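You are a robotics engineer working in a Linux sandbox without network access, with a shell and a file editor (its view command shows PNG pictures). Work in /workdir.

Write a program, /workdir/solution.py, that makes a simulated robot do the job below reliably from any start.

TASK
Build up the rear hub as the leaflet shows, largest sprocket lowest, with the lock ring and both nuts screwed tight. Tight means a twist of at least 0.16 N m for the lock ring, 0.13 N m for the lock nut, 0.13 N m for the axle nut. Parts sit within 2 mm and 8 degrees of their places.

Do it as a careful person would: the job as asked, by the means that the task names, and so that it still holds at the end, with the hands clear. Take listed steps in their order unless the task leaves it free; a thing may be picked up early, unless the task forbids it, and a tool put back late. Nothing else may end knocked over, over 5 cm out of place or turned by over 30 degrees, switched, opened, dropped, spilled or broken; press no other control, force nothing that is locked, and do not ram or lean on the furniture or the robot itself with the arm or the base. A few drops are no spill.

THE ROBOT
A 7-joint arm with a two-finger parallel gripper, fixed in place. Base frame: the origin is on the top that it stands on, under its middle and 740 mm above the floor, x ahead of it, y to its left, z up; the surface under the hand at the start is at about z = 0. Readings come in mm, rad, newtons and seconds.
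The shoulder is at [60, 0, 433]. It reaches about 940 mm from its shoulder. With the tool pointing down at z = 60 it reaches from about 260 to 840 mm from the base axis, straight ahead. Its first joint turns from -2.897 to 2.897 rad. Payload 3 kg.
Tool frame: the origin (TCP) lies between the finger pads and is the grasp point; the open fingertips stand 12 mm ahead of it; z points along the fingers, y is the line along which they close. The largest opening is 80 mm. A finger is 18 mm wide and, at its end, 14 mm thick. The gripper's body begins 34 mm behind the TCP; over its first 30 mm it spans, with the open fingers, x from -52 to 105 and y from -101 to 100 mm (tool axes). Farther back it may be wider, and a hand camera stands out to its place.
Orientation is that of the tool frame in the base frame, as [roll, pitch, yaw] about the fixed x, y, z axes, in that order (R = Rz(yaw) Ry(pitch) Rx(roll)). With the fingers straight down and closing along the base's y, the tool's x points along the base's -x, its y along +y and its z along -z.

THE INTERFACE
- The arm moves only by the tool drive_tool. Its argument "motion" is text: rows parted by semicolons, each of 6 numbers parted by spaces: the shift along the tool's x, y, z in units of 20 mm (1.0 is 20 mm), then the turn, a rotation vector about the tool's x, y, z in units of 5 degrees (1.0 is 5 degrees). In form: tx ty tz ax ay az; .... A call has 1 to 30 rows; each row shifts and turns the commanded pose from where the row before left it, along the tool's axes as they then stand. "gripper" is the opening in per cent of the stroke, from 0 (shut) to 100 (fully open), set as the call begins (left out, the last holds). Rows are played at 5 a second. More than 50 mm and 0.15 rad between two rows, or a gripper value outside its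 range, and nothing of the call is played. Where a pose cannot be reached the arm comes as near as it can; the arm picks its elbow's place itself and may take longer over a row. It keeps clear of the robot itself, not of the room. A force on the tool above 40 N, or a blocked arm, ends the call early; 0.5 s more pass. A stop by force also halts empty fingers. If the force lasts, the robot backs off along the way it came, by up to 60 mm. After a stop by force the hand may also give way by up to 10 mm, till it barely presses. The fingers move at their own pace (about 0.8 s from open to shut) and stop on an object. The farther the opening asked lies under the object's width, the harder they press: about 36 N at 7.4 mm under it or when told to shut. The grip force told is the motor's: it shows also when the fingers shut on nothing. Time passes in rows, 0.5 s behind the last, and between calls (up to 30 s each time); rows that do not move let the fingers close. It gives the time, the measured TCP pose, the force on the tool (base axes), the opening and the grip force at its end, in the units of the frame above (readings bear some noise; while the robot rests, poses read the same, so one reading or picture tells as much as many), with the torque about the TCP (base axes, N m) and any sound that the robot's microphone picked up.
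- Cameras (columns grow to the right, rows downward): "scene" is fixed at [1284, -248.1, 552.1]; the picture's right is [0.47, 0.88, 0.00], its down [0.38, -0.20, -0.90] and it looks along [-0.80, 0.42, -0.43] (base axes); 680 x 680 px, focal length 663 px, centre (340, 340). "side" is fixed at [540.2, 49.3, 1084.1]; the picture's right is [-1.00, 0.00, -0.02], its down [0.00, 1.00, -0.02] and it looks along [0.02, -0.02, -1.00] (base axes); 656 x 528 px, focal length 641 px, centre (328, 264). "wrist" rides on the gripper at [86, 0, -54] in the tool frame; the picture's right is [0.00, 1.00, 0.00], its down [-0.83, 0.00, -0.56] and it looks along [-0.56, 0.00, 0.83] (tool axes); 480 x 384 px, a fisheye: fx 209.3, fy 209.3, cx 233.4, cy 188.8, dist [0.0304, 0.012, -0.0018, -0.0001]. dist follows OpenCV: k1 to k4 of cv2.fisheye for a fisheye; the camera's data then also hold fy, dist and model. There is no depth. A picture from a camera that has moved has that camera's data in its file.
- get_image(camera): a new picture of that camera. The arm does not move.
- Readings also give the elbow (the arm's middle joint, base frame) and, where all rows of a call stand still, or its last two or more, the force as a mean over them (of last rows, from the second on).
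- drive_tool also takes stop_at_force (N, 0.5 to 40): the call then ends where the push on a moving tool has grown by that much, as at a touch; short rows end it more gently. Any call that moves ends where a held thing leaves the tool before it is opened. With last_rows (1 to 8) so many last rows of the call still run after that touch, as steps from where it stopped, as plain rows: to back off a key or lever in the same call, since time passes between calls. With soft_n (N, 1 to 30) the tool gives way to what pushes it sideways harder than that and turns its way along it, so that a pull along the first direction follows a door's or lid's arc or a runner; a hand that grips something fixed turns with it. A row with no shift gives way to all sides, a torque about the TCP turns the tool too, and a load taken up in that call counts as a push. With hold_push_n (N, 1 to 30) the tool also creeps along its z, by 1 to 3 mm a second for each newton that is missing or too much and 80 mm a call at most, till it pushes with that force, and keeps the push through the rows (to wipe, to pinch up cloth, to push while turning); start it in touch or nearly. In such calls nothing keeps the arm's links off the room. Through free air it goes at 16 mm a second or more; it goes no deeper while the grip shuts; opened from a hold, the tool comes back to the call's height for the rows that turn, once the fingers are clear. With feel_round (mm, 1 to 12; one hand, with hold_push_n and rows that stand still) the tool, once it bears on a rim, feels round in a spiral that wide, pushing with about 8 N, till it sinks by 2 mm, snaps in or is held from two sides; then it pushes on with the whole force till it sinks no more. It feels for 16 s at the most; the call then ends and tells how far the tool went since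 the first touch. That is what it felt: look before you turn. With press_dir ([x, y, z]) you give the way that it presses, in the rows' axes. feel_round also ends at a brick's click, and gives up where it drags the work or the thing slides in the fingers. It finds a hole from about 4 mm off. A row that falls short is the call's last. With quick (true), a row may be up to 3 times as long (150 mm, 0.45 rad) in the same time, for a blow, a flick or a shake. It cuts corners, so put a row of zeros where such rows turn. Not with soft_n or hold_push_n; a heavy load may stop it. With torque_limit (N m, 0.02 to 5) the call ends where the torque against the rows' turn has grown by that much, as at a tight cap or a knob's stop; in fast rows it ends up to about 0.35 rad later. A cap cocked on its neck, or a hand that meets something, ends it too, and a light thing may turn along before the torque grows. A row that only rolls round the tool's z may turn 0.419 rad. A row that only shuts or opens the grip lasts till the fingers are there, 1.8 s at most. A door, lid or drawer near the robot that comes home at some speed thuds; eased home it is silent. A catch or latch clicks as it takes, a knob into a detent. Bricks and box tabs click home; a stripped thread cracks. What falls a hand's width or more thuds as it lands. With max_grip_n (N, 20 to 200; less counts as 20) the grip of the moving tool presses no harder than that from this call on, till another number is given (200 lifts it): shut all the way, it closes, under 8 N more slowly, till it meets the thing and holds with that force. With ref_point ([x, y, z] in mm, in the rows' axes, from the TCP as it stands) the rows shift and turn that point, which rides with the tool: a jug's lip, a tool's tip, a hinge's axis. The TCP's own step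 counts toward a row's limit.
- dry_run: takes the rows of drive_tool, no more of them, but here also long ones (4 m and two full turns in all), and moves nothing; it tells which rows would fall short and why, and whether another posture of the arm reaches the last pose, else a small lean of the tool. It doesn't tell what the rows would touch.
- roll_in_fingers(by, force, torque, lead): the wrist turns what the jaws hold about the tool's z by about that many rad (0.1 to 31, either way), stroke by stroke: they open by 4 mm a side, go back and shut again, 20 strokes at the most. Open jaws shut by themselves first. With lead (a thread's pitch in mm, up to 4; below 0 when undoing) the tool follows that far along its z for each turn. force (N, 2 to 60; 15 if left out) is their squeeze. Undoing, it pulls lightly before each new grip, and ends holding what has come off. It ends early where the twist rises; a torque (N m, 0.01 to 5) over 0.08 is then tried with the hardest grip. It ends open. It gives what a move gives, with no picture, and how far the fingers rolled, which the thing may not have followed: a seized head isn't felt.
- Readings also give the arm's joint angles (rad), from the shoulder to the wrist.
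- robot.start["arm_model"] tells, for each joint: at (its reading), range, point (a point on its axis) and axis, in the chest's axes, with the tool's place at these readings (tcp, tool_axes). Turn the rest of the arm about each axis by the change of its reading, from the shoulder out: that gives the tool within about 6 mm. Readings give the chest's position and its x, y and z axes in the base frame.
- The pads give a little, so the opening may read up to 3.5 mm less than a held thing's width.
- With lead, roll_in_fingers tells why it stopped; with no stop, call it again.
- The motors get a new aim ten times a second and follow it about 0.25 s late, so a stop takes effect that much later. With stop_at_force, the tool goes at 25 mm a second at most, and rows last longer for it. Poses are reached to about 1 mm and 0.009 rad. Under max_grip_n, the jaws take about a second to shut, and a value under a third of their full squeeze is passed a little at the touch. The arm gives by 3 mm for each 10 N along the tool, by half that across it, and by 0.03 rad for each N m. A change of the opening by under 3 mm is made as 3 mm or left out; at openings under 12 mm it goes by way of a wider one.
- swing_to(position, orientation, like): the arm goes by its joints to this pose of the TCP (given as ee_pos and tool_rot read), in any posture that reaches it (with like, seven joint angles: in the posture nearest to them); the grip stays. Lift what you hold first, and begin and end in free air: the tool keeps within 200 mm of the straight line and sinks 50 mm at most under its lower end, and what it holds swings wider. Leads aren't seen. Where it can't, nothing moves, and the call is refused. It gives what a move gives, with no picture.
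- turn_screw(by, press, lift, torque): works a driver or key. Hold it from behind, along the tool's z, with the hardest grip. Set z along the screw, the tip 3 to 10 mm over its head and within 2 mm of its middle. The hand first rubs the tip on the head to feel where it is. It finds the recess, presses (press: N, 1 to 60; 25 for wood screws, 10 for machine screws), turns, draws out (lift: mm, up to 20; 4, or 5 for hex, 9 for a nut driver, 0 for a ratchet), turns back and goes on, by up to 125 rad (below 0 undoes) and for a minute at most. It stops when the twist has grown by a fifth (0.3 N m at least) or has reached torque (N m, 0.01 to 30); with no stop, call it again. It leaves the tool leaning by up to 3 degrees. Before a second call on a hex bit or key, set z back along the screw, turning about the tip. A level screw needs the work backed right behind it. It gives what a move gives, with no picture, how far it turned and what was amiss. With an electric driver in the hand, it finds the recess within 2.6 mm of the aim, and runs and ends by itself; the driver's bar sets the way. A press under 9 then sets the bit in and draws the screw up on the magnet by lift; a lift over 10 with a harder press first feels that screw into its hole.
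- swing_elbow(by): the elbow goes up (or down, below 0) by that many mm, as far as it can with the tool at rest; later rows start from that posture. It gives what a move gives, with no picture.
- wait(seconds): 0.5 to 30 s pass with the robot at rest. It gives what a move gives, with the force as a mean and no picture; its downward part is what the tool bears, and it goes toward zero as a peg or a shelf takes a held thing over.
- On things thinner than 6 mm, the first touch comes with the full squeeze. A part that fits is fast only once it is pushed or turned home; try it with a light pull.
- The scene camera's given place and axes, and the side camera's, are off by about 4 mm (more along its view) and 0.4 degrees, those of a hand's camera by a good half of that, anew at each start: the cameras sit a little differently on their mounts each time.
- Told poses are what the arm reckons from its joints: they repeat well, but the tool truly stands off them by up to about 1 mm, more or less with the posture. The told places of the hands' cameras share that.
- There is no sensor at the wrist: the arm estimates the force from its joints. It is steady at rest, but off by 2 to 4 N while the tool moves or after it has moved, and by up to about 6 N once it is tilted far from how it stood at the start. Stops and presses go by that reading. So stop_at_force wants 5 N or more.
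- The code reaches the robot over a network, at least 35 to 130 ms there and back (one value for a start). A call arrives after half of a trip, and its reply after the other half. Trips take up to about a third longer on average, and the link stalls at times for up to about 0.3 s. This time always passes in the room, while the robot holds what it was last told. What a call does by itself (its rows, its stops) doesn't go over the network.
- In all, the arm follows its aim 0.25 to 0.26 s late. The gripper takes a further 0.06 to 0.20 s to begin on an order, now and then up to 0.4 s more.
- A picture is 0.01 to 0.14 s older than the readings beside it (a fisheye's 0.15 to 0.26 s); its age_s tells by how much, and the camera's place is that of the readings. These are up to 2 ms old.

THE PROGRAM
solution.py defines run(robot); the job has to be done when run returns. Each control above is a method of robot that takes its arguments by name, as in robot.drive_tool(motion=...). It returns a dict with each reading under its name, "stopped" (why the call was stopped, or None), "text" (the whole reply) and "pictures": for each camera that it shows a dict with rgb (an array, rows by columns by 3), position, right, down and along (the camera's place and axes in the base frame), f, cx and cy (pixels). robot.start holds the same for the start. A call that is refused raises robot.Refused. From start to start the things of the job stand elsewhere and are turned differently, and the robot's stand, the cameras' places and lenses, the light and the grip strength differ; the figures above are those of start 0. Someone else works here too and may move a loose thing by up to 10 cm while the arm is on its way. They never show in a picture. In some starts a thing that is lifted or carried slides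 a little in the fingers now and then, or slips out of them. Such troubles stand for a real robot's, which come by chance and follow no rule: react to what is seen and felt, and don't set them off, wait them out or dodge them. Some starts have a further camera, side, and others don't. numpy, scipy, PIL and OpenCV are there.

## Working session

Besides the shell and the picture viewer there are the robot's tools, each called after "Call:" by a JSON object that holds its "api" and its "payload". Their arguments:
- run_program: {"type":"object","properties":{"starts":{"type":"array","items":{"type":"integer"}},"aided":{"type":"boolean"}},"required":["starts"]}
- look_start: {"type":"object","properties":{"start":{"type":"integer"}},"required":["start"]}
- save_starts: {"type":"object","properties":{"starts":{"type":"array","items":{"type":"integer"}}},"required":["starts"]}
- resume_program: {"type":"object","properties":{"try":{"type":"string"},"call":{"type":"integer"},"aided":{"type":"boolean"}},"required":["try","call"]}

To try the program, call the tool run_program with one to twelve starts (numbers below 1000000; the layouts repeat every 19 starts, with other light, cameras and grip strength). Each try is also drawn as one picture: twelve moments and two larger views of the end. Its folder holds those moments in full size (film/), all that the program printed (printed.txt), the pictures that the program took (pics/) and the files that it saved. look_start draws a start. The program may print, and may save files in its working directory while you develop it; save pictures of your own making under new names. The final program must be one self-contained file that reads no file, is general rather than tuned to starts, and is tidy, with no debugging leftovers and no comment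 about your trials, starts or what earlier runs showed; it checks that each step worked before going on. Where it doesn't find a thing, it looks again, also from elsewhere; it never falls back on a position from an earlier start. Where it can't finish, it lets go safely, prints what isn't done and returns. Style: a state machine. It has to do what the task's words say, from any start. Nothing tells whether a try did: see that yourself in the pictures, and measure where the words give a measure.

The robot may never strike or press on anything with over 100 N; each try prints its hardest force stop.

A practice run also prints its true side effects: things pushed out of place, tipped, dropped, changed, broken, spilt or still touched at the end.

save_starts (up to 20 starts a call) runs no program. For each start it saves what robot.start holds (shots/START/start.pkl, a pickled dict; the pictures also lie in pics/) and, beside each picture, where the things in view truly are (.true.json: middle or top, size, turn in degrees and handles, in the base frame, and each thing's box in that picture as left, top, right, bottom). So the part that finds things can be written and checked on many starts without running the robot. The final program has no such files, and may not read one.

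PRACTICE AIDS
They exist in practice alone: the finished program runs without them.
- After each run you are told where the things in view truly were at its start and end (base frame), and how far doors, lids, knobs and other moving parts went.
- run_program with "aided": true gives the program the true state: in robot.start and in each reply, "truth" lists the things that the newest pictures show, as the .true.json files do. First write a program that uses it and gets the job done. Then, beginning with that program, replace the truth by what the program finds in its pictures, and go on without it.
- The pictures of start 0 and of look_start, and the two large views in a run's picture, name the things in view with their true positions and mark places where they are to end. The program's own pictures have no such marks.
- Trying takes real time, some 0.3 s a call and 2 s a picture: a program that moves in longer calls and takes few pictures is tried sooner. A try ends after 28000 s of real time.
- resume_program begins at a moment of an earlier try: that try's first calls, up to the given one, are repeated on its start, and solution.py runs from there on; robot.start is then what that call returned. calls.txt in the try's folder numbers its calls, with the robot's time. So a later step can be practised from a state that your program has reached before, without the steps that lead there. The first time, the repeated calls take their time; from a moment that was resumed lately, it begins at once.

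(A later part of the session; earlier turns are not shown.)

View /workdir/v/all_scene0.png

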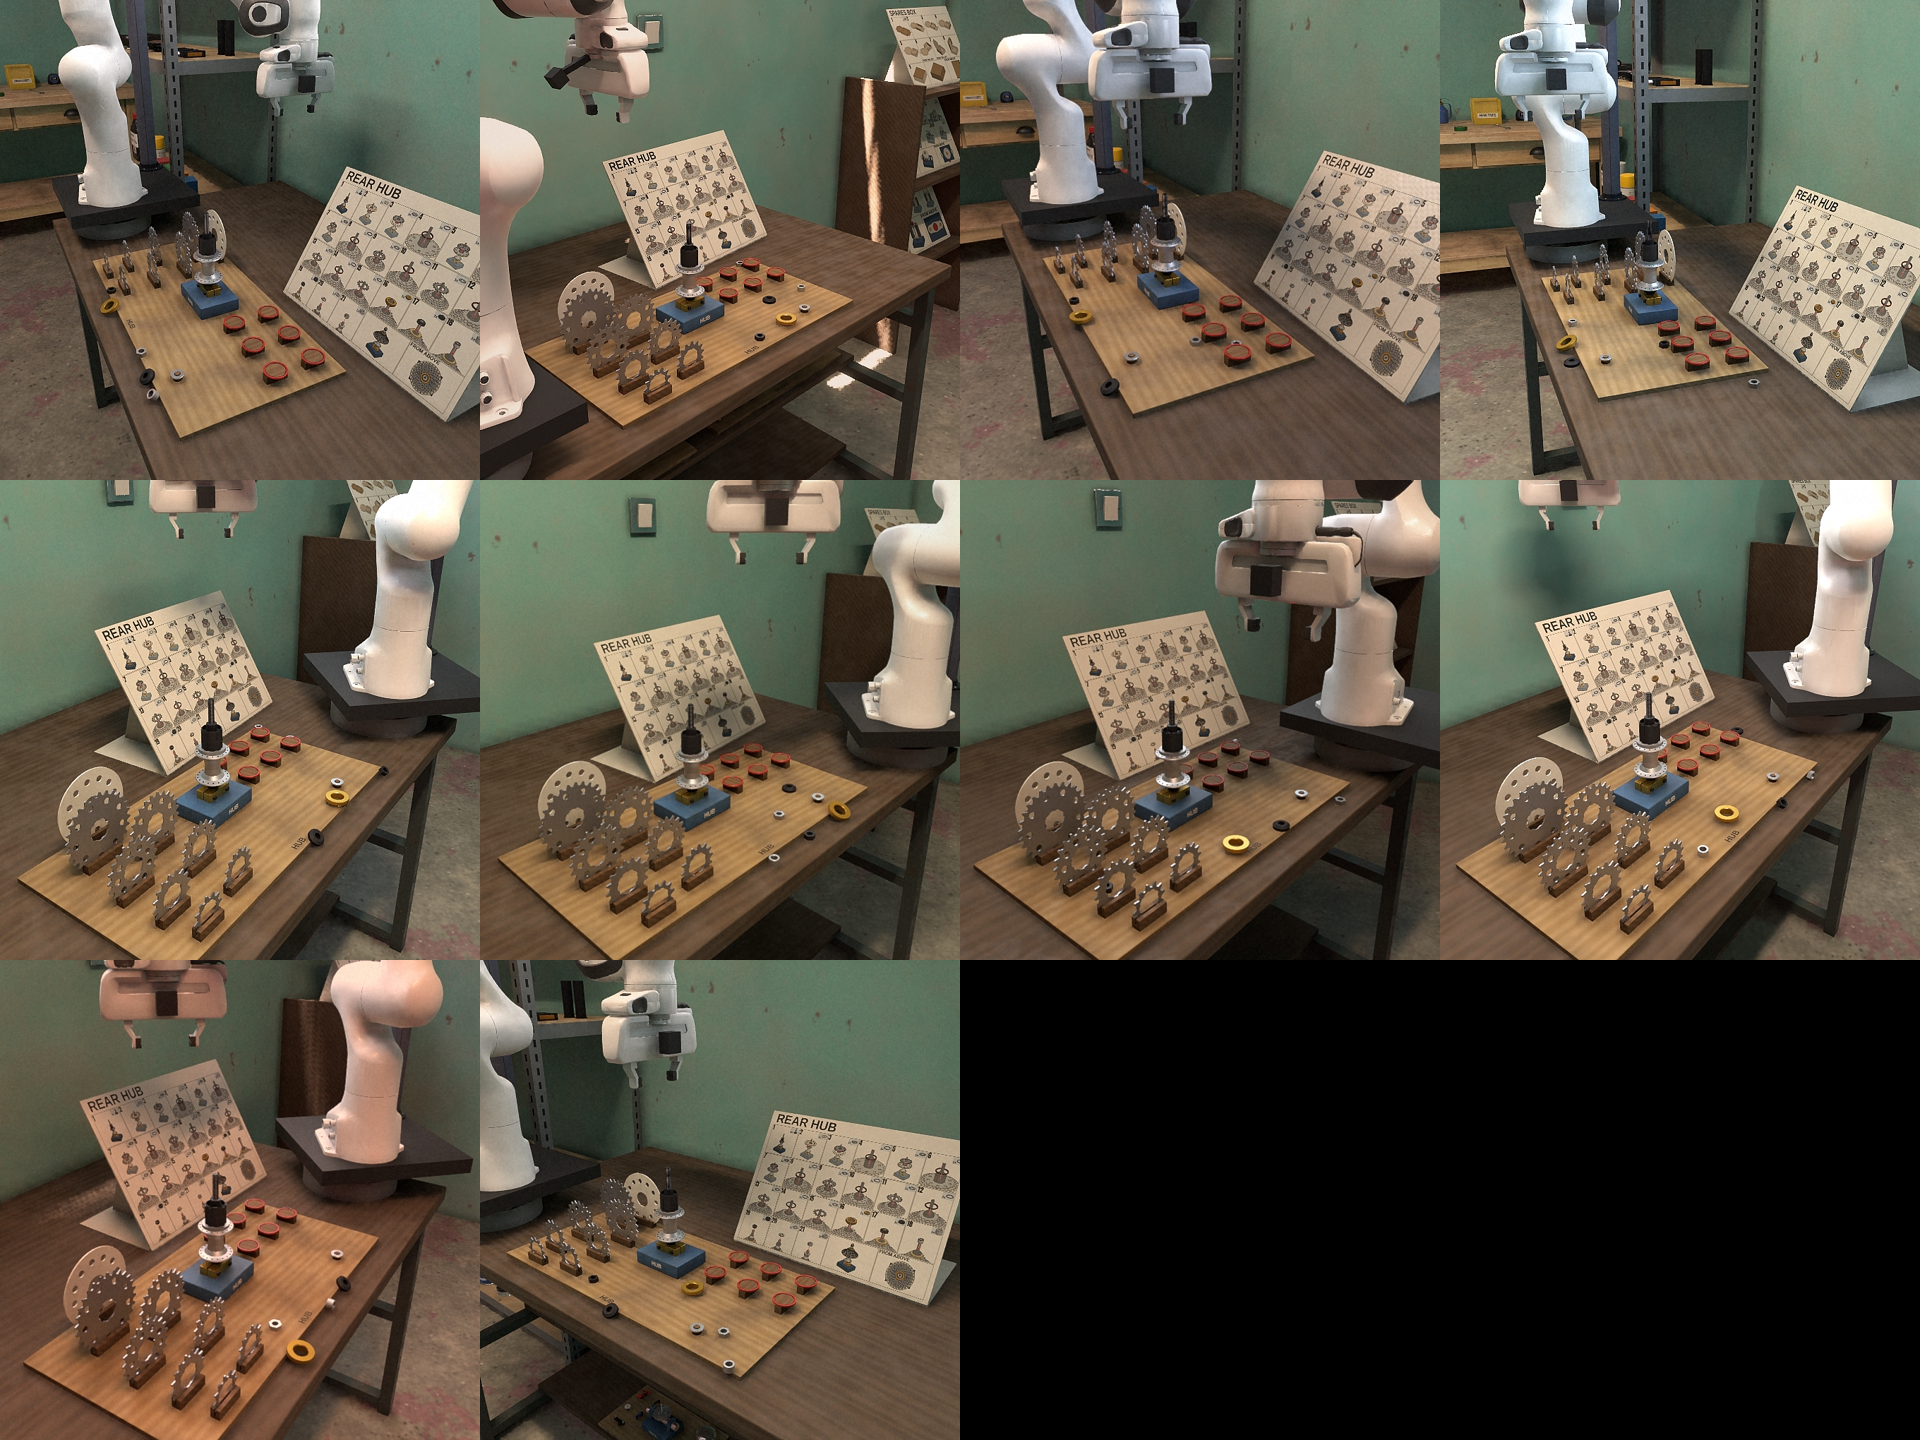

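View /workdir/v/all_side0.png

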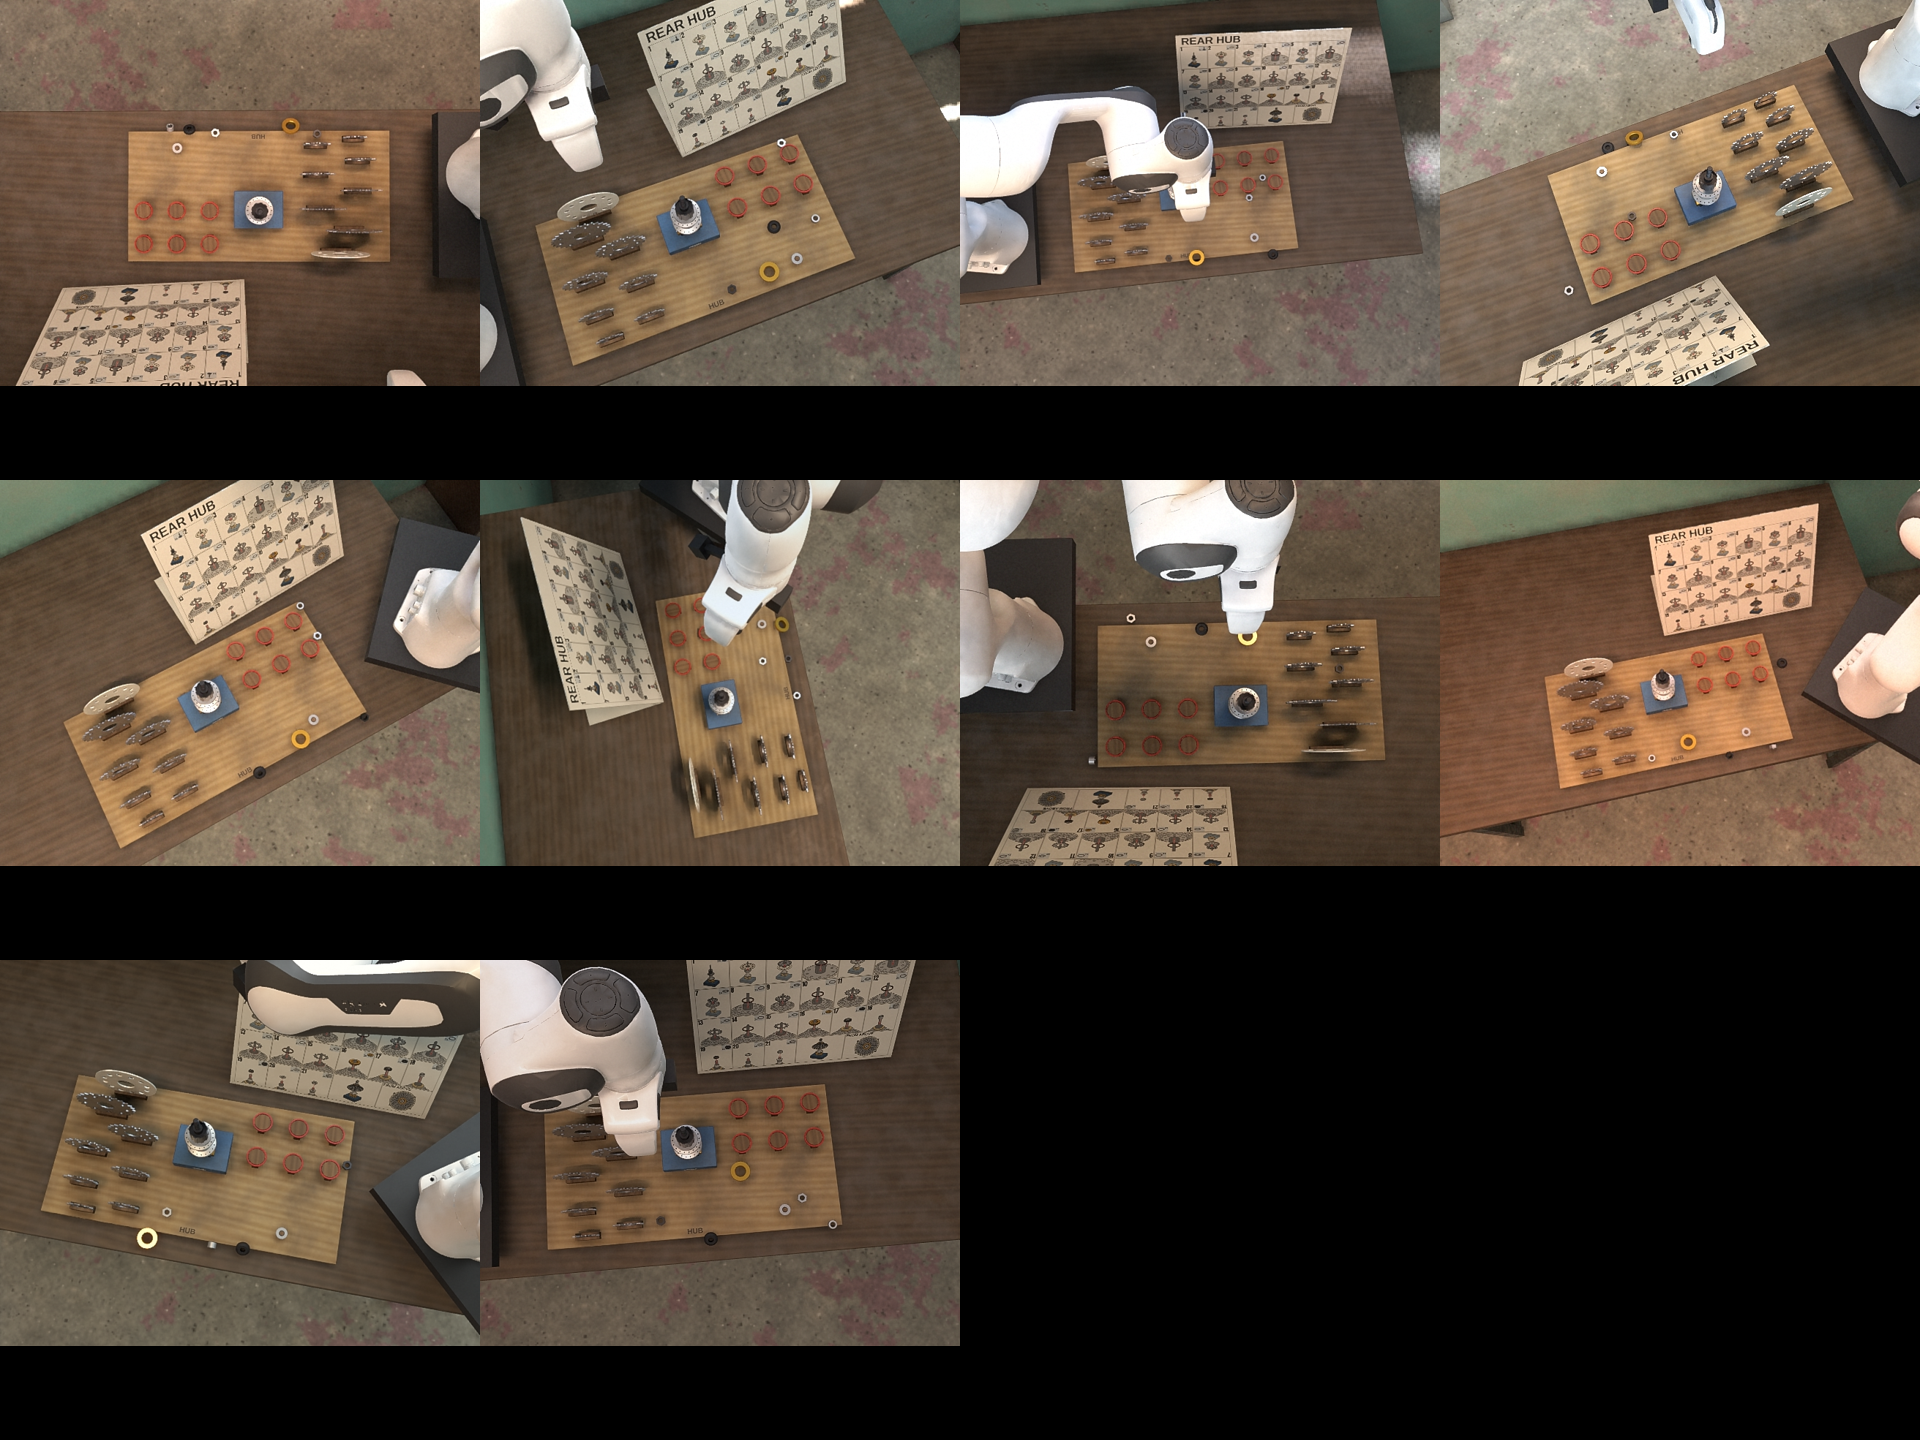

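View /workdir/v/all_scene1.png

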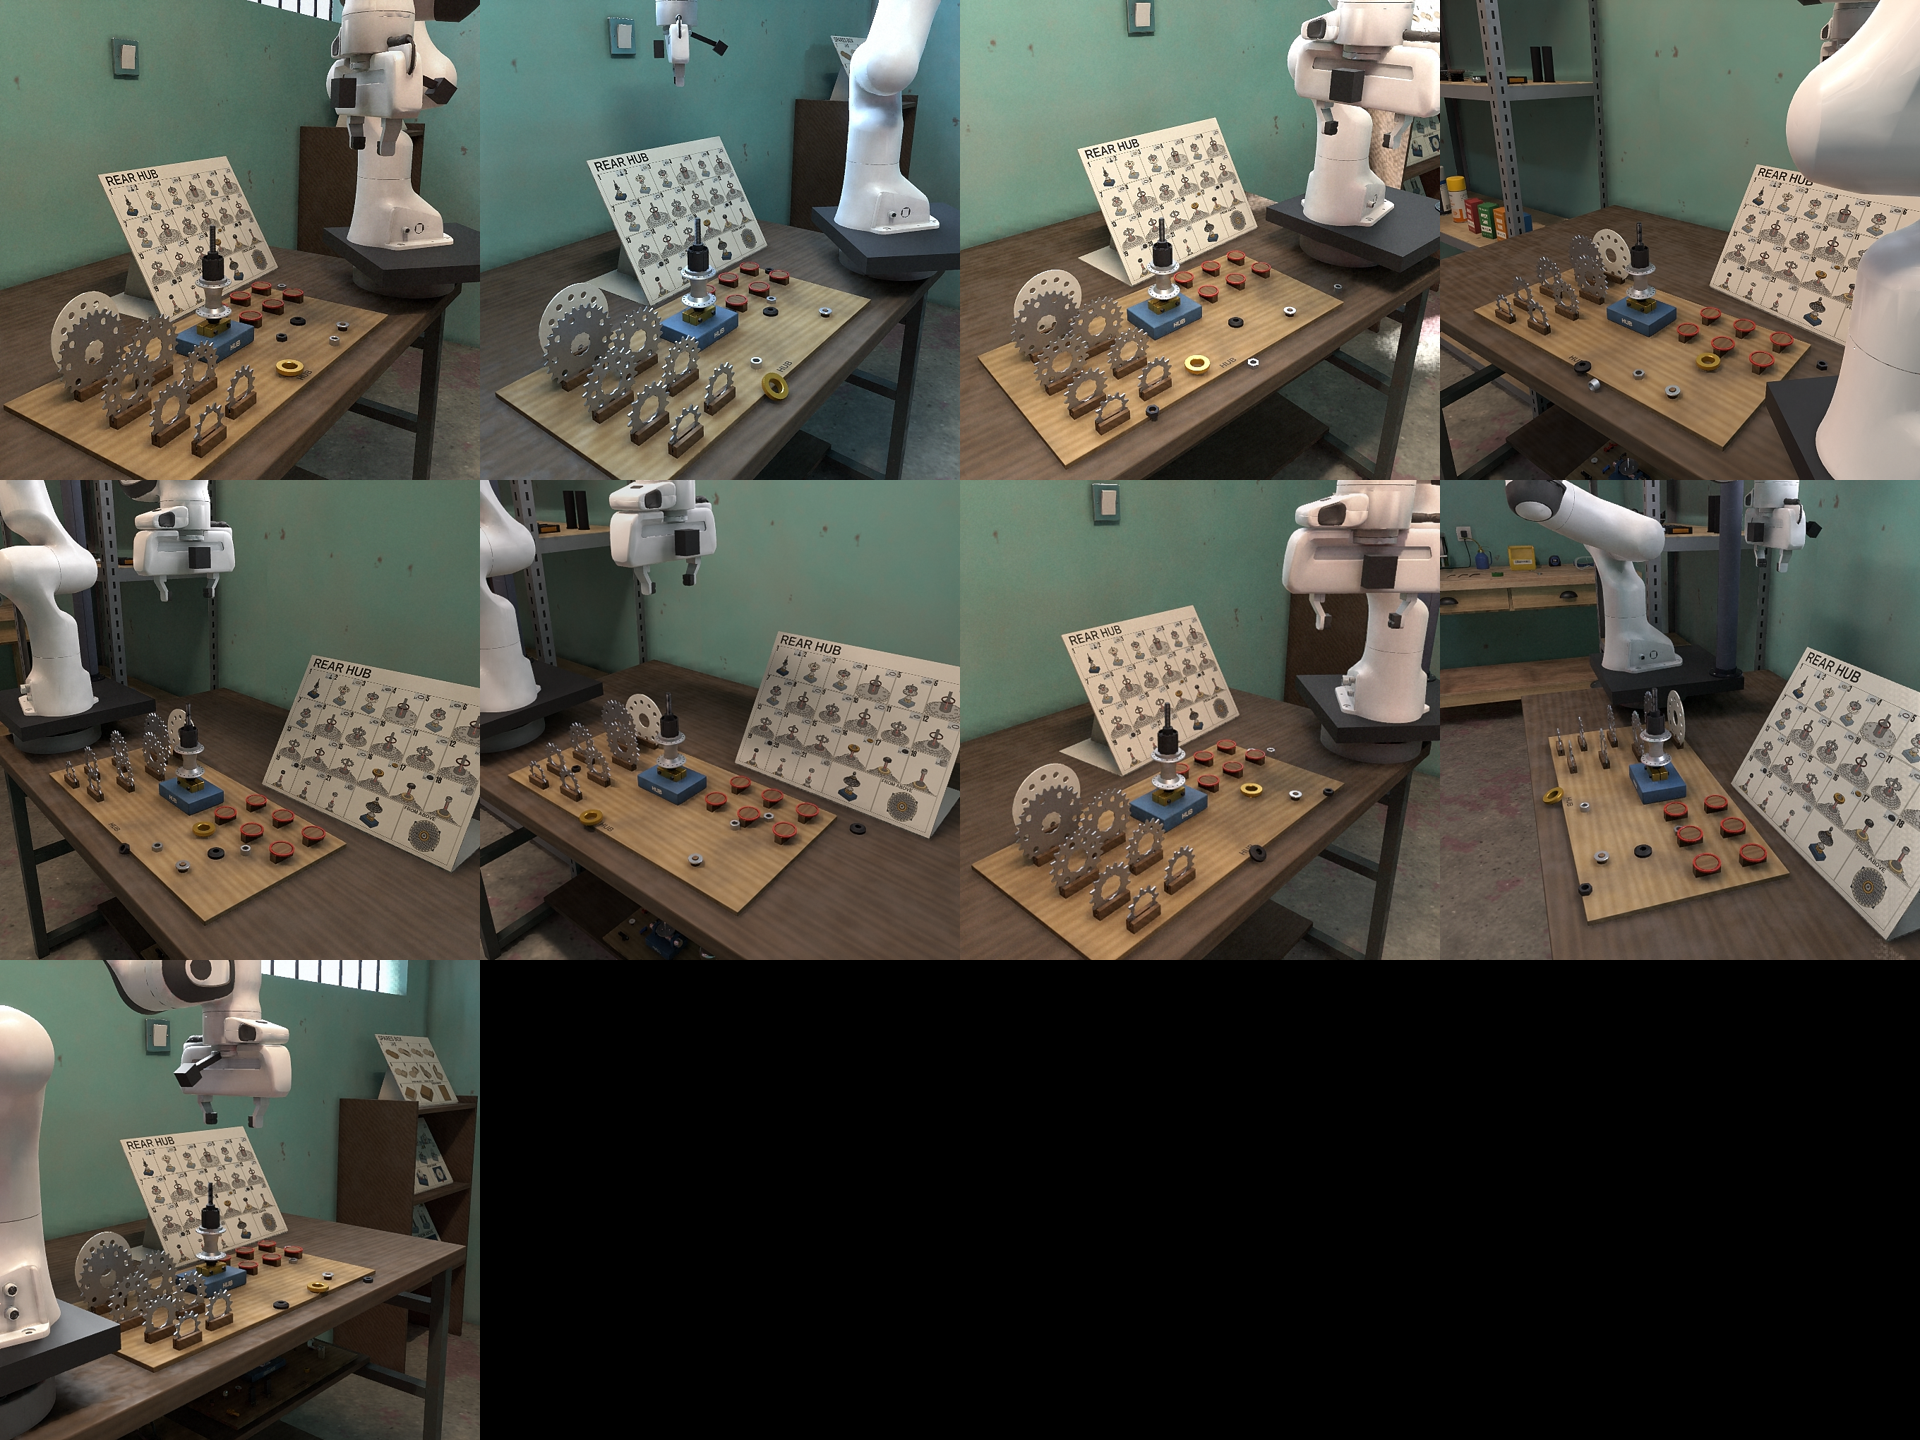

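View /workdir/v/all_side1.png

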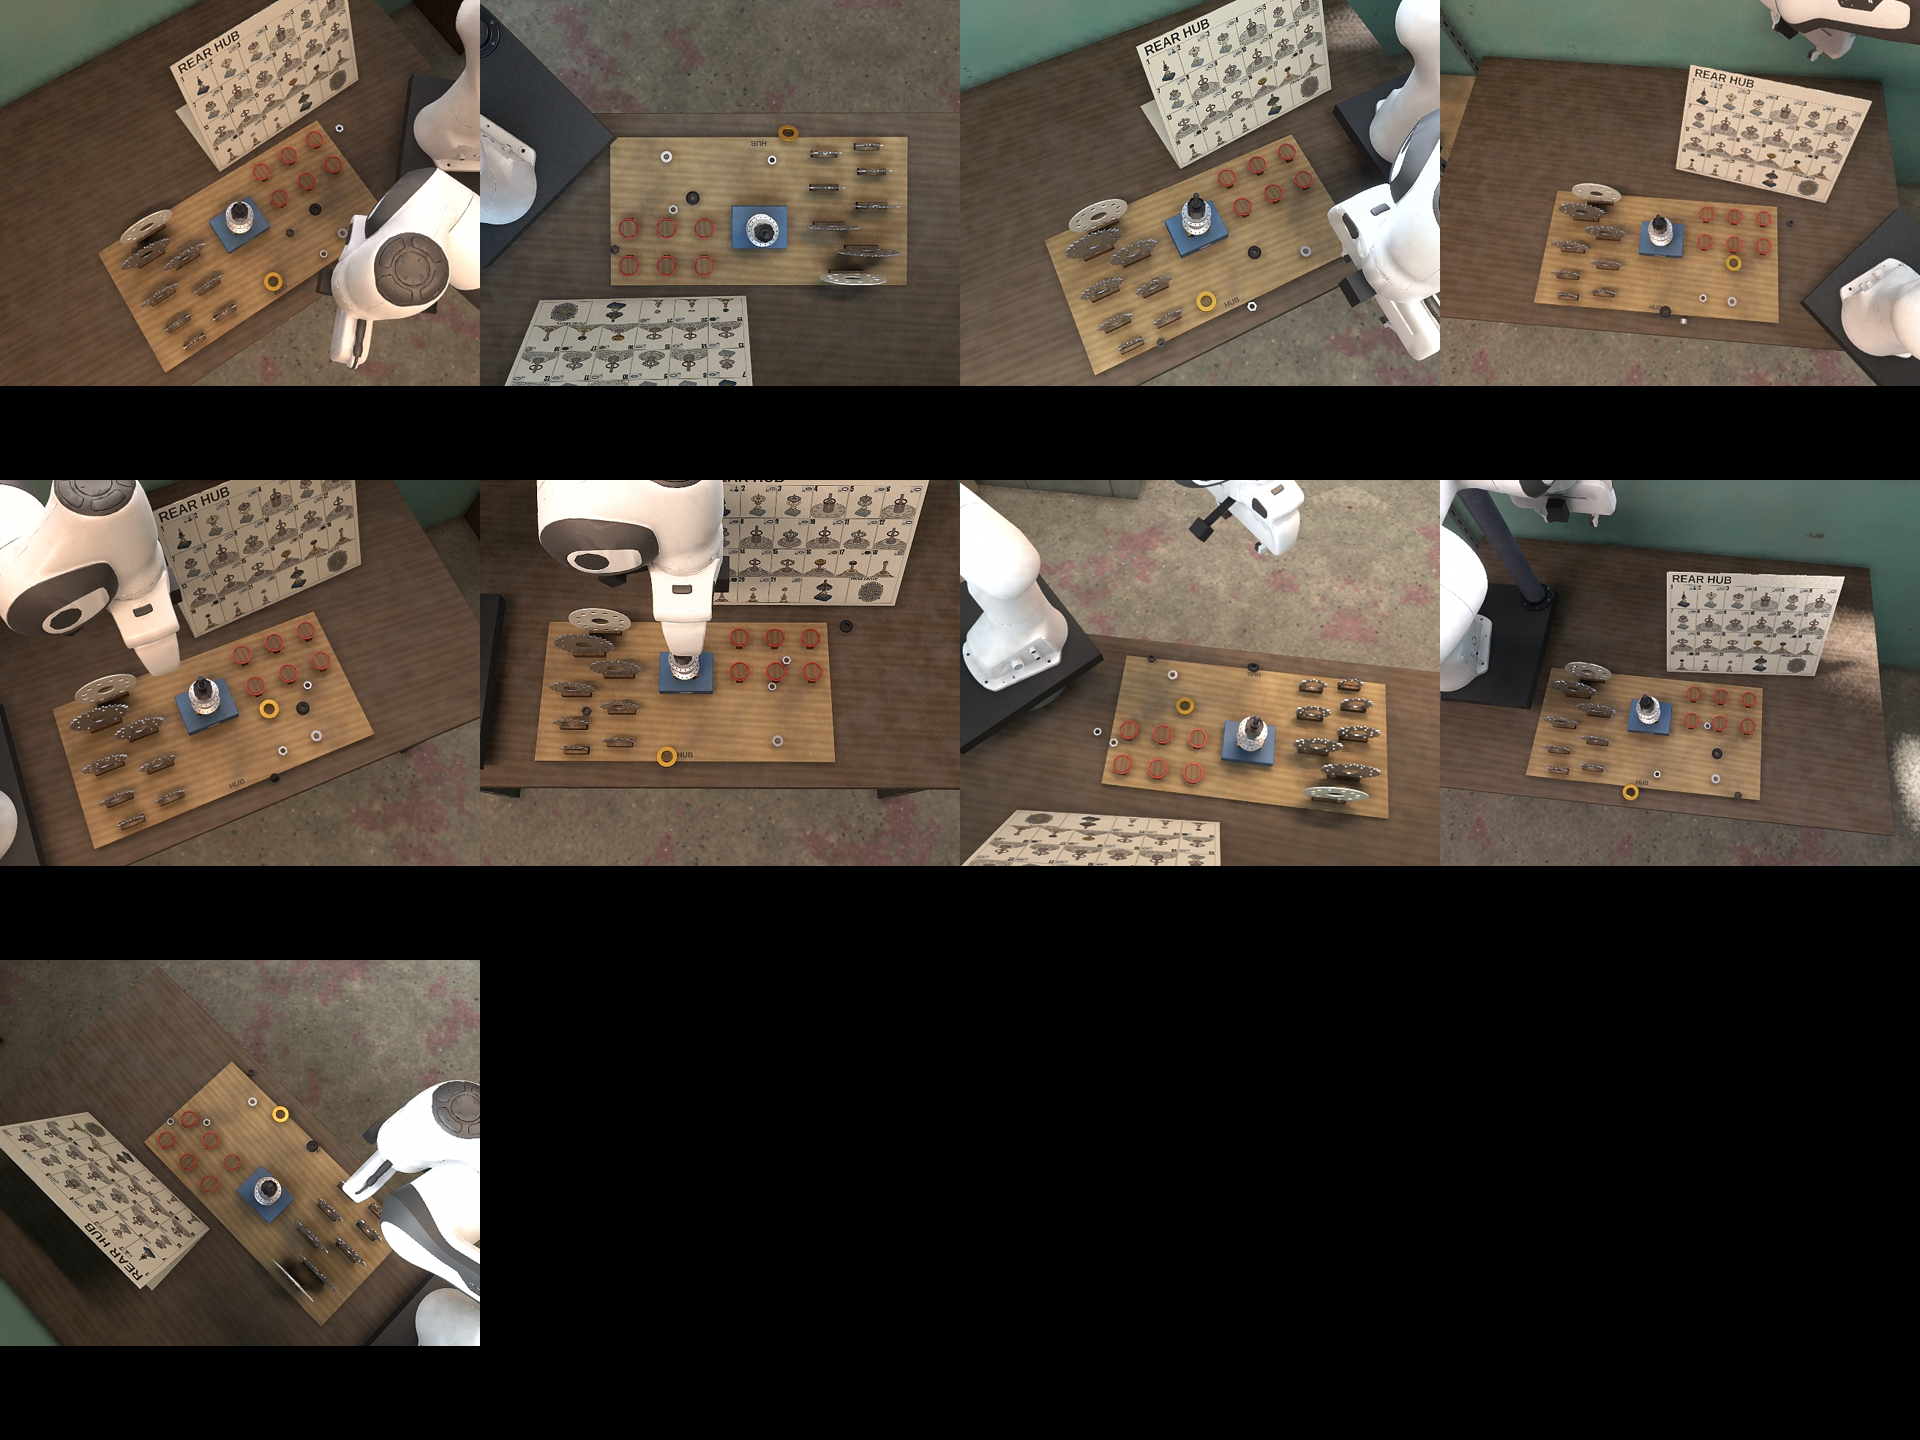

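Call:
{"api": "save_starts", "payload": {"starts": [19,20,21,22,23,24,25,26,27,28,38,57,1000,1001,1002,1003,50001,50002,777777,999999]}}

```text
shots/19: start.pkl, pics/000_scene.true.json, pics/000_wrist.true.json, pics/000_side.true.json
shots/20: start.pkl, pics/000_scene.true.json, pics/000_wrist.true.json, pics/000_side.true.json
shots/21: start.pkl, pics/000_scene.true.json, pics/000_wrist.true.json, pics/000_side.true.json
shots/22: start.pkl, pics/000_scene.true.json, pics/000_wrist.true.json, pics/000_side.true.json
shots/23: start.pkl, pics/000_scene.true.json, pics/000_wrist.true.json, pics/000_side.true.json
shots/24: start.pkl, pics/000_scene.true.json, pics/000_wrist.true.json, pics/000_side.true.json
shots/25: start.pkl, pics/000_scene.true.json, pics/000_wrist.true.json, pics/000_side.true.json
shots/26: start.pkl, pics/000_scene.true.json, pics/000_wrist.true.json, pics/000_side.true.json
shots/27: start.pkl, pics/000_scene.true.json, pics/000_wrist.true.json, pics/000_side.true.json
shots/28: start.pkl, pics/000_scene.true.json, pics/000_wrist.true.json, pics/000_side.true.json
shots/38: start.pkl, pics/000_scene.true.json, pics/000_wrist.true.json, pics/000_side.true.json
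shots/57: start.pkl, pics/000_scene.true.json, pics/000_wrist.true.json, pics/000_side.true.json
shots/1000: start.pkl, pics/000_scene.true.json, pics/000_wrist.true.json, pics/000_side.true.json
shots/1001: start.pkl, pics/000_scene.true.json, pics/000_wrist.true.json, pics/000_side.true.json
shots/1002: start.pkl, pics/000_scene.true.json, pics/000_wrist.true.json, pics/000_side.true.json
shots/1003: start.pkl, pics/000_scene.true.json, pics/000_wrist.true.json, pics/000_side.true.json
shots/50001: start.pkl, pics/000_scene.true.json, pics/000_wrist.true.json, pics/000_side.true.json
shots/50002: start.pkl, pics/000_scene.true.json, pics/000_wrist.true.json, pics/000_side.true.json
shots/777777: start.pkl, pics/000_scene.true.json, pics/000_wrist.true.json, pics/000_side.true.json
shots/999999: start.pkl, pics/000_scene.true.json, pics/000_wrist.true.json, pics/000_side.true.json
```

```bash
cd /workdir; python3 -c "
import json,pickle,os
ids=sorted([int(x) for x in os.listdir('shots')],key=lambda i:(i%19,i))
for i in ids:
    d=pickle.load(open(f'shots/{i}/start.pkl','rb'))
    t={}
    for c in d['pictures']:
        for th in json.load(open(f'shots/{i}/pics/000_{c}.true.json'))['things']:
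            t[(th['name'],tuple(th['centre']))]=th
    print(i%19,i,d['ee_pos'],list(d['pictures'])[2:],d['pictures']['scene']['position'],[(k[0][:5],k[1],v['yaw'],v['tilt']) for k,v in t.items() if ('sprocket' not in k[0])])
"
```

```text
0 0 [319.2, 403.6, 345.8] ['side'] [1284.  -248.1  552.1] [('spoke', (345.0, 170.0, 71.0), 0.0, 90), ('dust ', (678.0, -110.0, 11.0), -9.0, 33), ('axle ', (723.0, -114.0, 10.0), 45.0, 39)]
0 19 [412.2, -256.5, 375.3] ['side'] [1507.7 -781.5  567.3] [('spoke', (345.0, 170.0, 71.0), 0.0, 90), ('dust ', (678.0, -110.0, 11.0), -9.0, 33), ('axle ', (723.0, -114.0, 10.0), 45.0, 39)]
0 38 [343.2, 311.2, 440.4] ['side'] [1264.2 -393.5  499.2] [('spoke', (345.0, 170.0, 71.0), 0.0, 90), ('dust ', (678.0, -110.0, 11.0), -9.0, 33), ('axle ', (723.0, -114.0, 10.0), 45.0, 39)]
0 57 [460.8, 59.7, 351.0] ['side'] [1414.4 -181.8  430.7] [('spoke', (345.0, 170.0, 71.0), 0.0, 90), ('dust ', (678.0, -110.0, 11.0), -9.0, 33), ('axle ', (723.0, -114.0, 10.0), 45.0, 39)]
1 1 [412.9, 164.3, 423.0] ['side'] [-249.9 -786.5  635.9] [('spoke', (345.0, 170.0, 71.0), 0.0, 90), ('dust ', (688.0, 15.0, 13.0), -174.0, 0), ('axle ', (775.0, 0.0, 15.0), 0.0, 0)]
1 20 [457.4, -161.5, 360.6] ['side'] [1593.9 -614.6  529. ] [('spoke', (345.0, 170.0, 71.0), 0.0, 90), ('dust ', (688.0, 15.0, 13.0), -174.0, 0), ('axle ', (775.0, 0.0, 15.0), 0.0, 0)]
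2 2 [549.0, 46.4, 349.3] ['side'] [1354.4 -280.   461.4] [('spoke', (345.0, 170.0, 71.0), 0.0, 90), ('dust ', (750.0, -115.0, 9.0), 169.0, 23), ('axle ', (748.0, 95.0, 15.0), -16.0, 0)]
2 21 [414.7, -104.8, 388.0] ['side'] [1277.6 -418.   476.8] [('spoke', (345.0, 170.0, 71.0), 0.0, 90), ('dust ', (750.0, -115.0, 9.0), 169.0, 23), ('axle ', (748.0, 95.0, 15.0), -16.0, 0)]
3 3 [500.3, -99.7, 421.6] ['side'] [1732.2 -306.5  537.4] [('spoke', (345.0, 170.0, 71.0), 0.0, 90), ('dust ', (674.0, -119.0, 4.0), -174.0, 0), ('axle ', (527.0, -88.0, 15.0), -154.0, 0)]
3 22 [533.9, -47.3, 359.5] ['side'] [1575.7 -546.9  686.3] [('spoke', (345.0, 170.0, 71.0), 0.0, 90), ('dust ', (674.0, -119.0, 4.0), -174.0, 0), ('axle ', (527.0, -88.0, 15.0), -154.0, 0)]
4 4 [5.3, -398.0, 425.3] ['side'] [1103.5 -512.5  538.5] [('spoke', (378.0, -619.0, 71.0), 135.0, 90), ('dust ', (432.0, -279.0, 12.0), -26.0, 37), ('axle ', (39.0, -293.0, 15.0), -175.0, 0)]
4 23 [356.3, -130.3, 441.6] ['side'] [1121.3 -564.2  515.7] [('spoke', (379.0, -619.0, 71.0), 135.0, 90), ('dust ', (432.0, -279.0, 12.0), -26.0, 37), ('axle ', (39.0, -293.0, 15.0), -175.0, 0)]
5 5 [254.6, -335.2, 441.1] ['side'] [1115.1 -441.8  490.8] [('spoke', (343.0, -654.0, 71.0), 135.0, 90), ('dust ', (209.0, -279.0, 13.0), 135.0, 0), ('axle ', (429.0, -336.0, 6.0), -129.0, 0)]
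5 24 [167.9, -520.7, 389.0] ['side'] [1085.3 -288.9  557.3] [('spoke', (343.0, -654.0, 71.0), 135.0, 90), ('dust ', (209.0, -279.0, 13.0), 135.0, 0), ('axle ', (429.0, -336.0, 6.0), -129.0, 0)]
6 6 [455.9, 56.5, 346.2] ['side'] [1080.6  444.8  482. ] [('spoke', (655.0, -220.0, 71.0), -180.0, 90), ('dust ', (403.0, 42.0, 13.0), 92.0, 0), ('axle ', (168.0, -230.0, 8.0), -92.0, 90)]
6 25 [480.5, 167.5, 394.8] ['side'] [1081.7  515.7  391. ] [('spoke', (655.0, -220.0, 71.0), -180.0, 90), ('dust ', (403.0, 42.0, 13.0), 92.0, 0), ('axle ', (168.0, -230.0, 8.0), -92.0, 90)]
7 7 [-80.1, -550.6, 433.4] ['side'] [1046.6 -474.4  513. ] [('spoke', (379.0, -619.0, 71.0), 135.0, 90), ('dust ', (70.0, -213.0, 4.0), -148.0, 0), ('axle ', (476.0, -363.0, 15.0), 23.0, 0)]
7 26 [153.1, -371.4, 380.8] ['side'] [1100.8 -598.8  540.9] [('spoke', (379.0, -619.0, 71.0), 135.0, 90), ('dust ', (70.0, -213.0, 4.0), -148.0, 0), ('axle ', (476.0, -363.0, 15.0), 23.0, 0)]
8 8 [179.2, -441.1, 380.3] ['side'] [1132.8 -535.7  560.1] [('spoke', (414.0, -583.0, 71.0), 135.0, 90), ('dust ', (406.0, -182.0, 11.0), -130.0, 36), ('axle ', (451.0, -223.0, 9.0), 134.0, 90)]
8 27 [48.4, -464.5, 437.2] ['side'] [1345.1 -735.9  720.4] [('spoke', (414.0, -583.0, 71.0), 135.0, 90), ('dust ', (406.0, -181.0, 11.0), -130.0, 36), ('axle ', (451.0, -223.0, 9.0), 134.0, 90)]
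9 9 [475.6, 96.4, 368.6] ['side'] [1152.2 -573.7  521.5] [('spoke', (345.0, 170.0, 71.0), 0.0, 90), ('dust ', (550.0, -111.0, 10.0), -27.0, 28), ('axle ', (798.0, -103.0, 15.0), 89.0, 0)]
9 28 [412.3, 118.5, 440.6] ['side'] [1287.5 -377.   564. ] [('spoke', (345.0, 170.0, 71.0), 0.0, 90), ('dust ', (550.0, -112.0, 10.0), -27.0, 28), ('axle ', (798.0, -103.0, 15.0), 88.0, 0)]
10 10 [269.8, 420.3, 342.9] ['side'] [ 569.9 1123.9  398.7] [('spoke', (654.0, 343.0, 71.0), -135.0, 90), ('dust ', (302.0, 211.0, 13.0), -54.0, 0), ('axle ', (267.0, 310.0, 15.0), -134.0, 0)]
10 999999 [481.3, -65.0, 358.2] ['side'] [ 481.  1079.2  396.2] [('spoke', (654.0, 343.0, 71.0), -135.0, 90), ('dust ', (302.0, 211.0, 13.0), -54.0, 0), ('axle ', (267.0, 310.0, 15.0), -134.0, 0)]
11 11 [466.2, -134.1, 403.4] ['side'] [ 524.9 1051.2  443. ] [('spoke', (654.0, 343.0, 71.0), -135.0, 90), ('dust ', (329.0, 233.0, 13.0), -48.0, 0), ('axle ', (388.0, 399.0, 15.0), -125.0, 0)]
12 12 [412.3, 256.0, 388.6] ['side'] [1032.2  641.3  557.4] [('spoke', (705.0, -120.0, 71.0), -180.0, 90), ('dust ', (441.0, 70.0, 13.0), 169.0, 0), ('axle ', (191.0, 113.0, 6.0), 63.0, 0)]
12 1000 [482.2, 53.7, 369.7] ['side'] [1107.1  532.9  558.5] [('spoke', (705.0, -120.0, 71.0), -180.0, 90), ('dust ', (441.0, 70.0, 13.0), 169.0, 0), ('axle ', (191.0, 113.0, 6.0), 63.0, 0)]
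12 50001 [408.1, 254.7, 368.9] ['side'] [1130.3  549.   531.4] [('spoke', (705.0, -120.0, 71.0), -180.0, 90), ('dust ', (441.0, 70.0, 13.0), 169.0, 0), ('axle ', (191.0, 113.0, 6.0), 63.0, 0)]
12 777777 [301.2, -342.7, 382.0] ['side'] [1118.2  466.8  434.7] [('spoke', (705.0, -120.0, 71.0), -180.0, 90), ('dust ', (441.0, 70.0, 13.0), 169.0, 0), ('axle ', (191.0, 113.0, 6.0), 63.0, 0)]
13 13 [-112.0, -511.1, 413.7] ['side'] [325.7 341.  483.4] [('spoke', (343.0, -654.0, 71.0), 135.0, 90), ('dust ', (393.0, -321.0, 13.0), 82.0, 0), ('axle ', (374.0, -275.0, 8.0), 133.0, 90)]
13 1001 [210.9, -479.6, 365.4] ['side'] [1022.9 -745.3  475.8] [('spoke', (343.0, -654.0, 71.0), 135.0, 90), ('dust ', (393.0, -321.0, 13.0), 82.0, 0), ('axle ', (374.0, -275.0, 8.0), 133.0, 90)]
13 50002 [61.1, -455.1, 389.0] ['side'] [1031.7 -791.   351.7] [('spoke', (343.0, -654.0, 71.0), 135.0, 90), ('dust ', (393.0, -321.0, 13.0), 82.0, 0), ('axle ', (374.0, -275.0, 8.0), 133.0, 90)]
14 14 [470.8, 116.4, 407.5] ['side'] [1285.  -423.8  504.6] [('spoke', (345.0, 170.0, 71.0), 0.0, 90), ('dust ', (705.0, 0.0, 13.0), 0.0, 0), ('axle ', (733.0, 40.0, 15.0), -22.0, 0)]
14 1002 [409.3, 167.0, 395.5] ['side'] [1364.7 -170.   587.7] [('spoke', (345.0, 170.0, 71.0), 0.0, 90), ('dust ', (705.0, 0.0, 13.0), 0.0, 0), ('axle ', (733.0, 40.0, 15.0), -22.0, 0)]
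15 15 [548.0, 62.3, 413.7] ['side'] [1150.9 -549.5  564.2] [('spoke', (345.0, 170.0, 71.0), 0.0, 90), ('dust ', (863.0, 189.0, 4.0), 3.0, 0), ('axle ', (697.0, 48.0, 15.0), -121.0, 0)]
15 1003 [463.6, -142.6, 389.9] ['side'] [1435.5  -98.3  383. ] [('spoke', (345.0, 170.0, 71.0), 0.0, 90), ('dust ', (863.0, 189.0, 4.0), 3.0, 0), ('axle ', (697.0, 48.0, 15.0), -121.0, 0)]
16 16 [440.0, -219.8, 374.9] ['side'] [1124.5 -475.7  514. ] [('spoke', (343.0, -654.0, 71.0), 135.0, 90), ('dust ', (416.0, -330.0, 10.0), 146.0, 30), ('axle ', (45.0, -237.0, 6.0), -46.0, 0)]
17 17 [-188.1, 336.2, 394.5] ['side'] [ 345.2 1339.   515.7] [('spoke', (30.0, 345.0, 71.0), 90.0, 90), ('dust ', (200.0, 705.0, 13.0), 90.0, 0), ('axle ', (269.0, 556.0, 15.0), -170.0, 0)]
18 18 [416.1, -76.9, 342.5] ['side'] [-339.5 -768.7  423.1] [('spoke', (345.0, 170.0, 71.0), 0.0, 90), ('dust ', (524.0, -91.0, 13.0), -106.0, 0), ('axle ', (809.0, 114.0, 15.0), -22.0, 0)]
```

```bash
mkdir -p /workdir/dev; cd /workdir; cat > dev/base.py <<'EOF'
import time, pickle, os
import numpy as np
from scipy.spatial.transform import Rotation as Rot
np.set_printoptions(precision=2, suppress=True, linewidth=200)

def rpy2R(r): return Rot.from_euler('xyz', r).as_matrix()
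def R2rpy(R): return Rot.from_matrix(R).as_euler('xyz')
def unit(v):
    v=np.asarray(v,float); return v/np.linalg.norm(v)
def frame(z, x):
    z=unit(z); x=np.asarray(x,float); x=unit(x-z*(x@z)); return np.column_stack([x,np.cross(z,x),z])
def rot(v): return Rot.from_rotvec(v).as_matrix()
CAMP=np.array([86.,0,-54]); CAMR=np.column_stack([[0,1,0],unit([-.826,0,-.563]),unit([-.563,0,.826])])

class Arm:
    def __init__(s, robot):
        s.r=robot; s.take(robot.start); s.n=0; s.log=[]
    def take(s, d):
        s.d=d; s.p=np.array(d['ee_pos'],float); s.R=rpy2R(d['tool_rot']); s.q=np.array(d['joint angles']); return d
    def rows(s, p, R, step=40., astep=0.13, p0=None, R0=None, nmin=1):
        p0=s.p if p0 is None else p0; R0=s.R if R0 is None else R0
        rv=Rot.from_matrix(R0.T@R).as_rotvec(); dp=np.asarray(p,float)-p0
        n=max(nmin,int(np.ceil(max(np.linalg.norm(dp)/step,np.linalg.norm(rv)/astep))))
        out=[]
        for i in range(n):
            Ri=R0@rot(rv*i/n)
            out.append(np.r_[Ri.T@dp/n/20, np.degrees(rv/n)/5])
        return out
    def play(s, rows, **k):
        for i in range(0,len(rows),30):
            t=time.time()
            d=s.take(s.r.drive_tool(motion='; '.join(' '.join('%.5f'%v for v in r) for r in rows[i:i+30]),**k))
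            s.dt=time.time()-t
            if d['stopped']: break
        return d
    def go(s, p, R=None, step=40., astep=0.13, rest=0, **k):
        R=s.R if R is None else R
        d=s.play(s.rows(p,R,step,astep)+[np.zeros(6)]*rest,**k)
        print('go',np.array(p),'err',s.p-p,'%.4f'%np.linalg.norm(Rot.from_matrix(s.R.T@R).as_rotvec()),'F',d['force'],'op',d['opening'],d['finger_force'],'q',s.q,d['stopped'],'t',d['t'],'real %.1f'%s.dt)
        return d
    def snap(s, name, cam='wrist'):
        t=time.time()
        d=s.r.get_image(camera=cam)
        pic=dict(d['pictures'][cam]); pic['p']=s.p; pic['R']=s.R; pic['q']=s.q; pic['truth']=d.get('truth'); pic['opening']=s.d['opening']
        pickle.dump(pic,open('snap_%s.pkl'%name,'wb'))
        print('snap',name,'real %.1f'%(time.time()-t))
        return pic
def campose(c, target, up):
    """tool pose that puts the wrist camera at c, looking at target, picture-up near up"""
    a=unit(np.array(target,float)-c); dn=-np.array(up,float); dn=unit(dn-a*(dn@a)); Rc=np.column_stack([np.cross(dn,a),dn,a])
    R=Rc@CAMR.T
    return np.array(c,float)-R@CAMP, R
EOF
cat > dev/e1.py <<'EOF'
def run(robot):
    a=Arm(robot)
    print(os.getcwd(), os.listdir('.'))
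    print(robot.start.get('truth'))
    D=frame([0,0,-1],[-1,0,0])
    d=a.go([450,100,380],D)
    print(d.keys(), d['text'], d['pictures'].keys())
    a.snap('a')
    d=a.go([400,75,300],D); a.snap('b')
    d=a.go([500,75,260],D); a.snap('c')
    d=a.go([500,75,240],D); a.snap('d')
    print(a.play([np.zeros(6)])['ee_pos']);print(a.play([np.zeros(6)])['ee_pos']);print(a.play([np.zeros(6)])['ee_pos'])
    a.go([540,75,280],D)
    p,R=campose([501,75,330],[500,75,0],[-1,0,0]); a.go(p,R); a.snap('e')
    p,R=campose([501,75,290],[500,75,0],[-1,0,0]); a.go(p,R); a.snap('f')
    a.snap('f_scene','scene')
    a.go([500,0,350],D)
    E=frame([0,0,-1],[0,-1,0])
    a.go([500,-20,300],E)
    a.go([350,-60,200],E); a.snap('g')
    a.go([350,-110,120],E); a.snap('h')
    a.go([450,-110,100],E); a.snap('i')
    a.go([620,-110,80],E); a.snap('j')
    a.go([700,-110,60],E); a.snap('k')
    a.go([700,-80,100],E); a.snap('l')
    a.go([700,40,100],E); a.snap('m')
    a.go([700,0,300],E)
    E2=frame([0,0.6,-1],[0,-1,0])
    a.go([700,100,300],E2); a.snap('n')
    a.go([600,0,350],E)
EOF
cat dev/base.py dev/e1.py > solution.py
```

```text
(no output)
```

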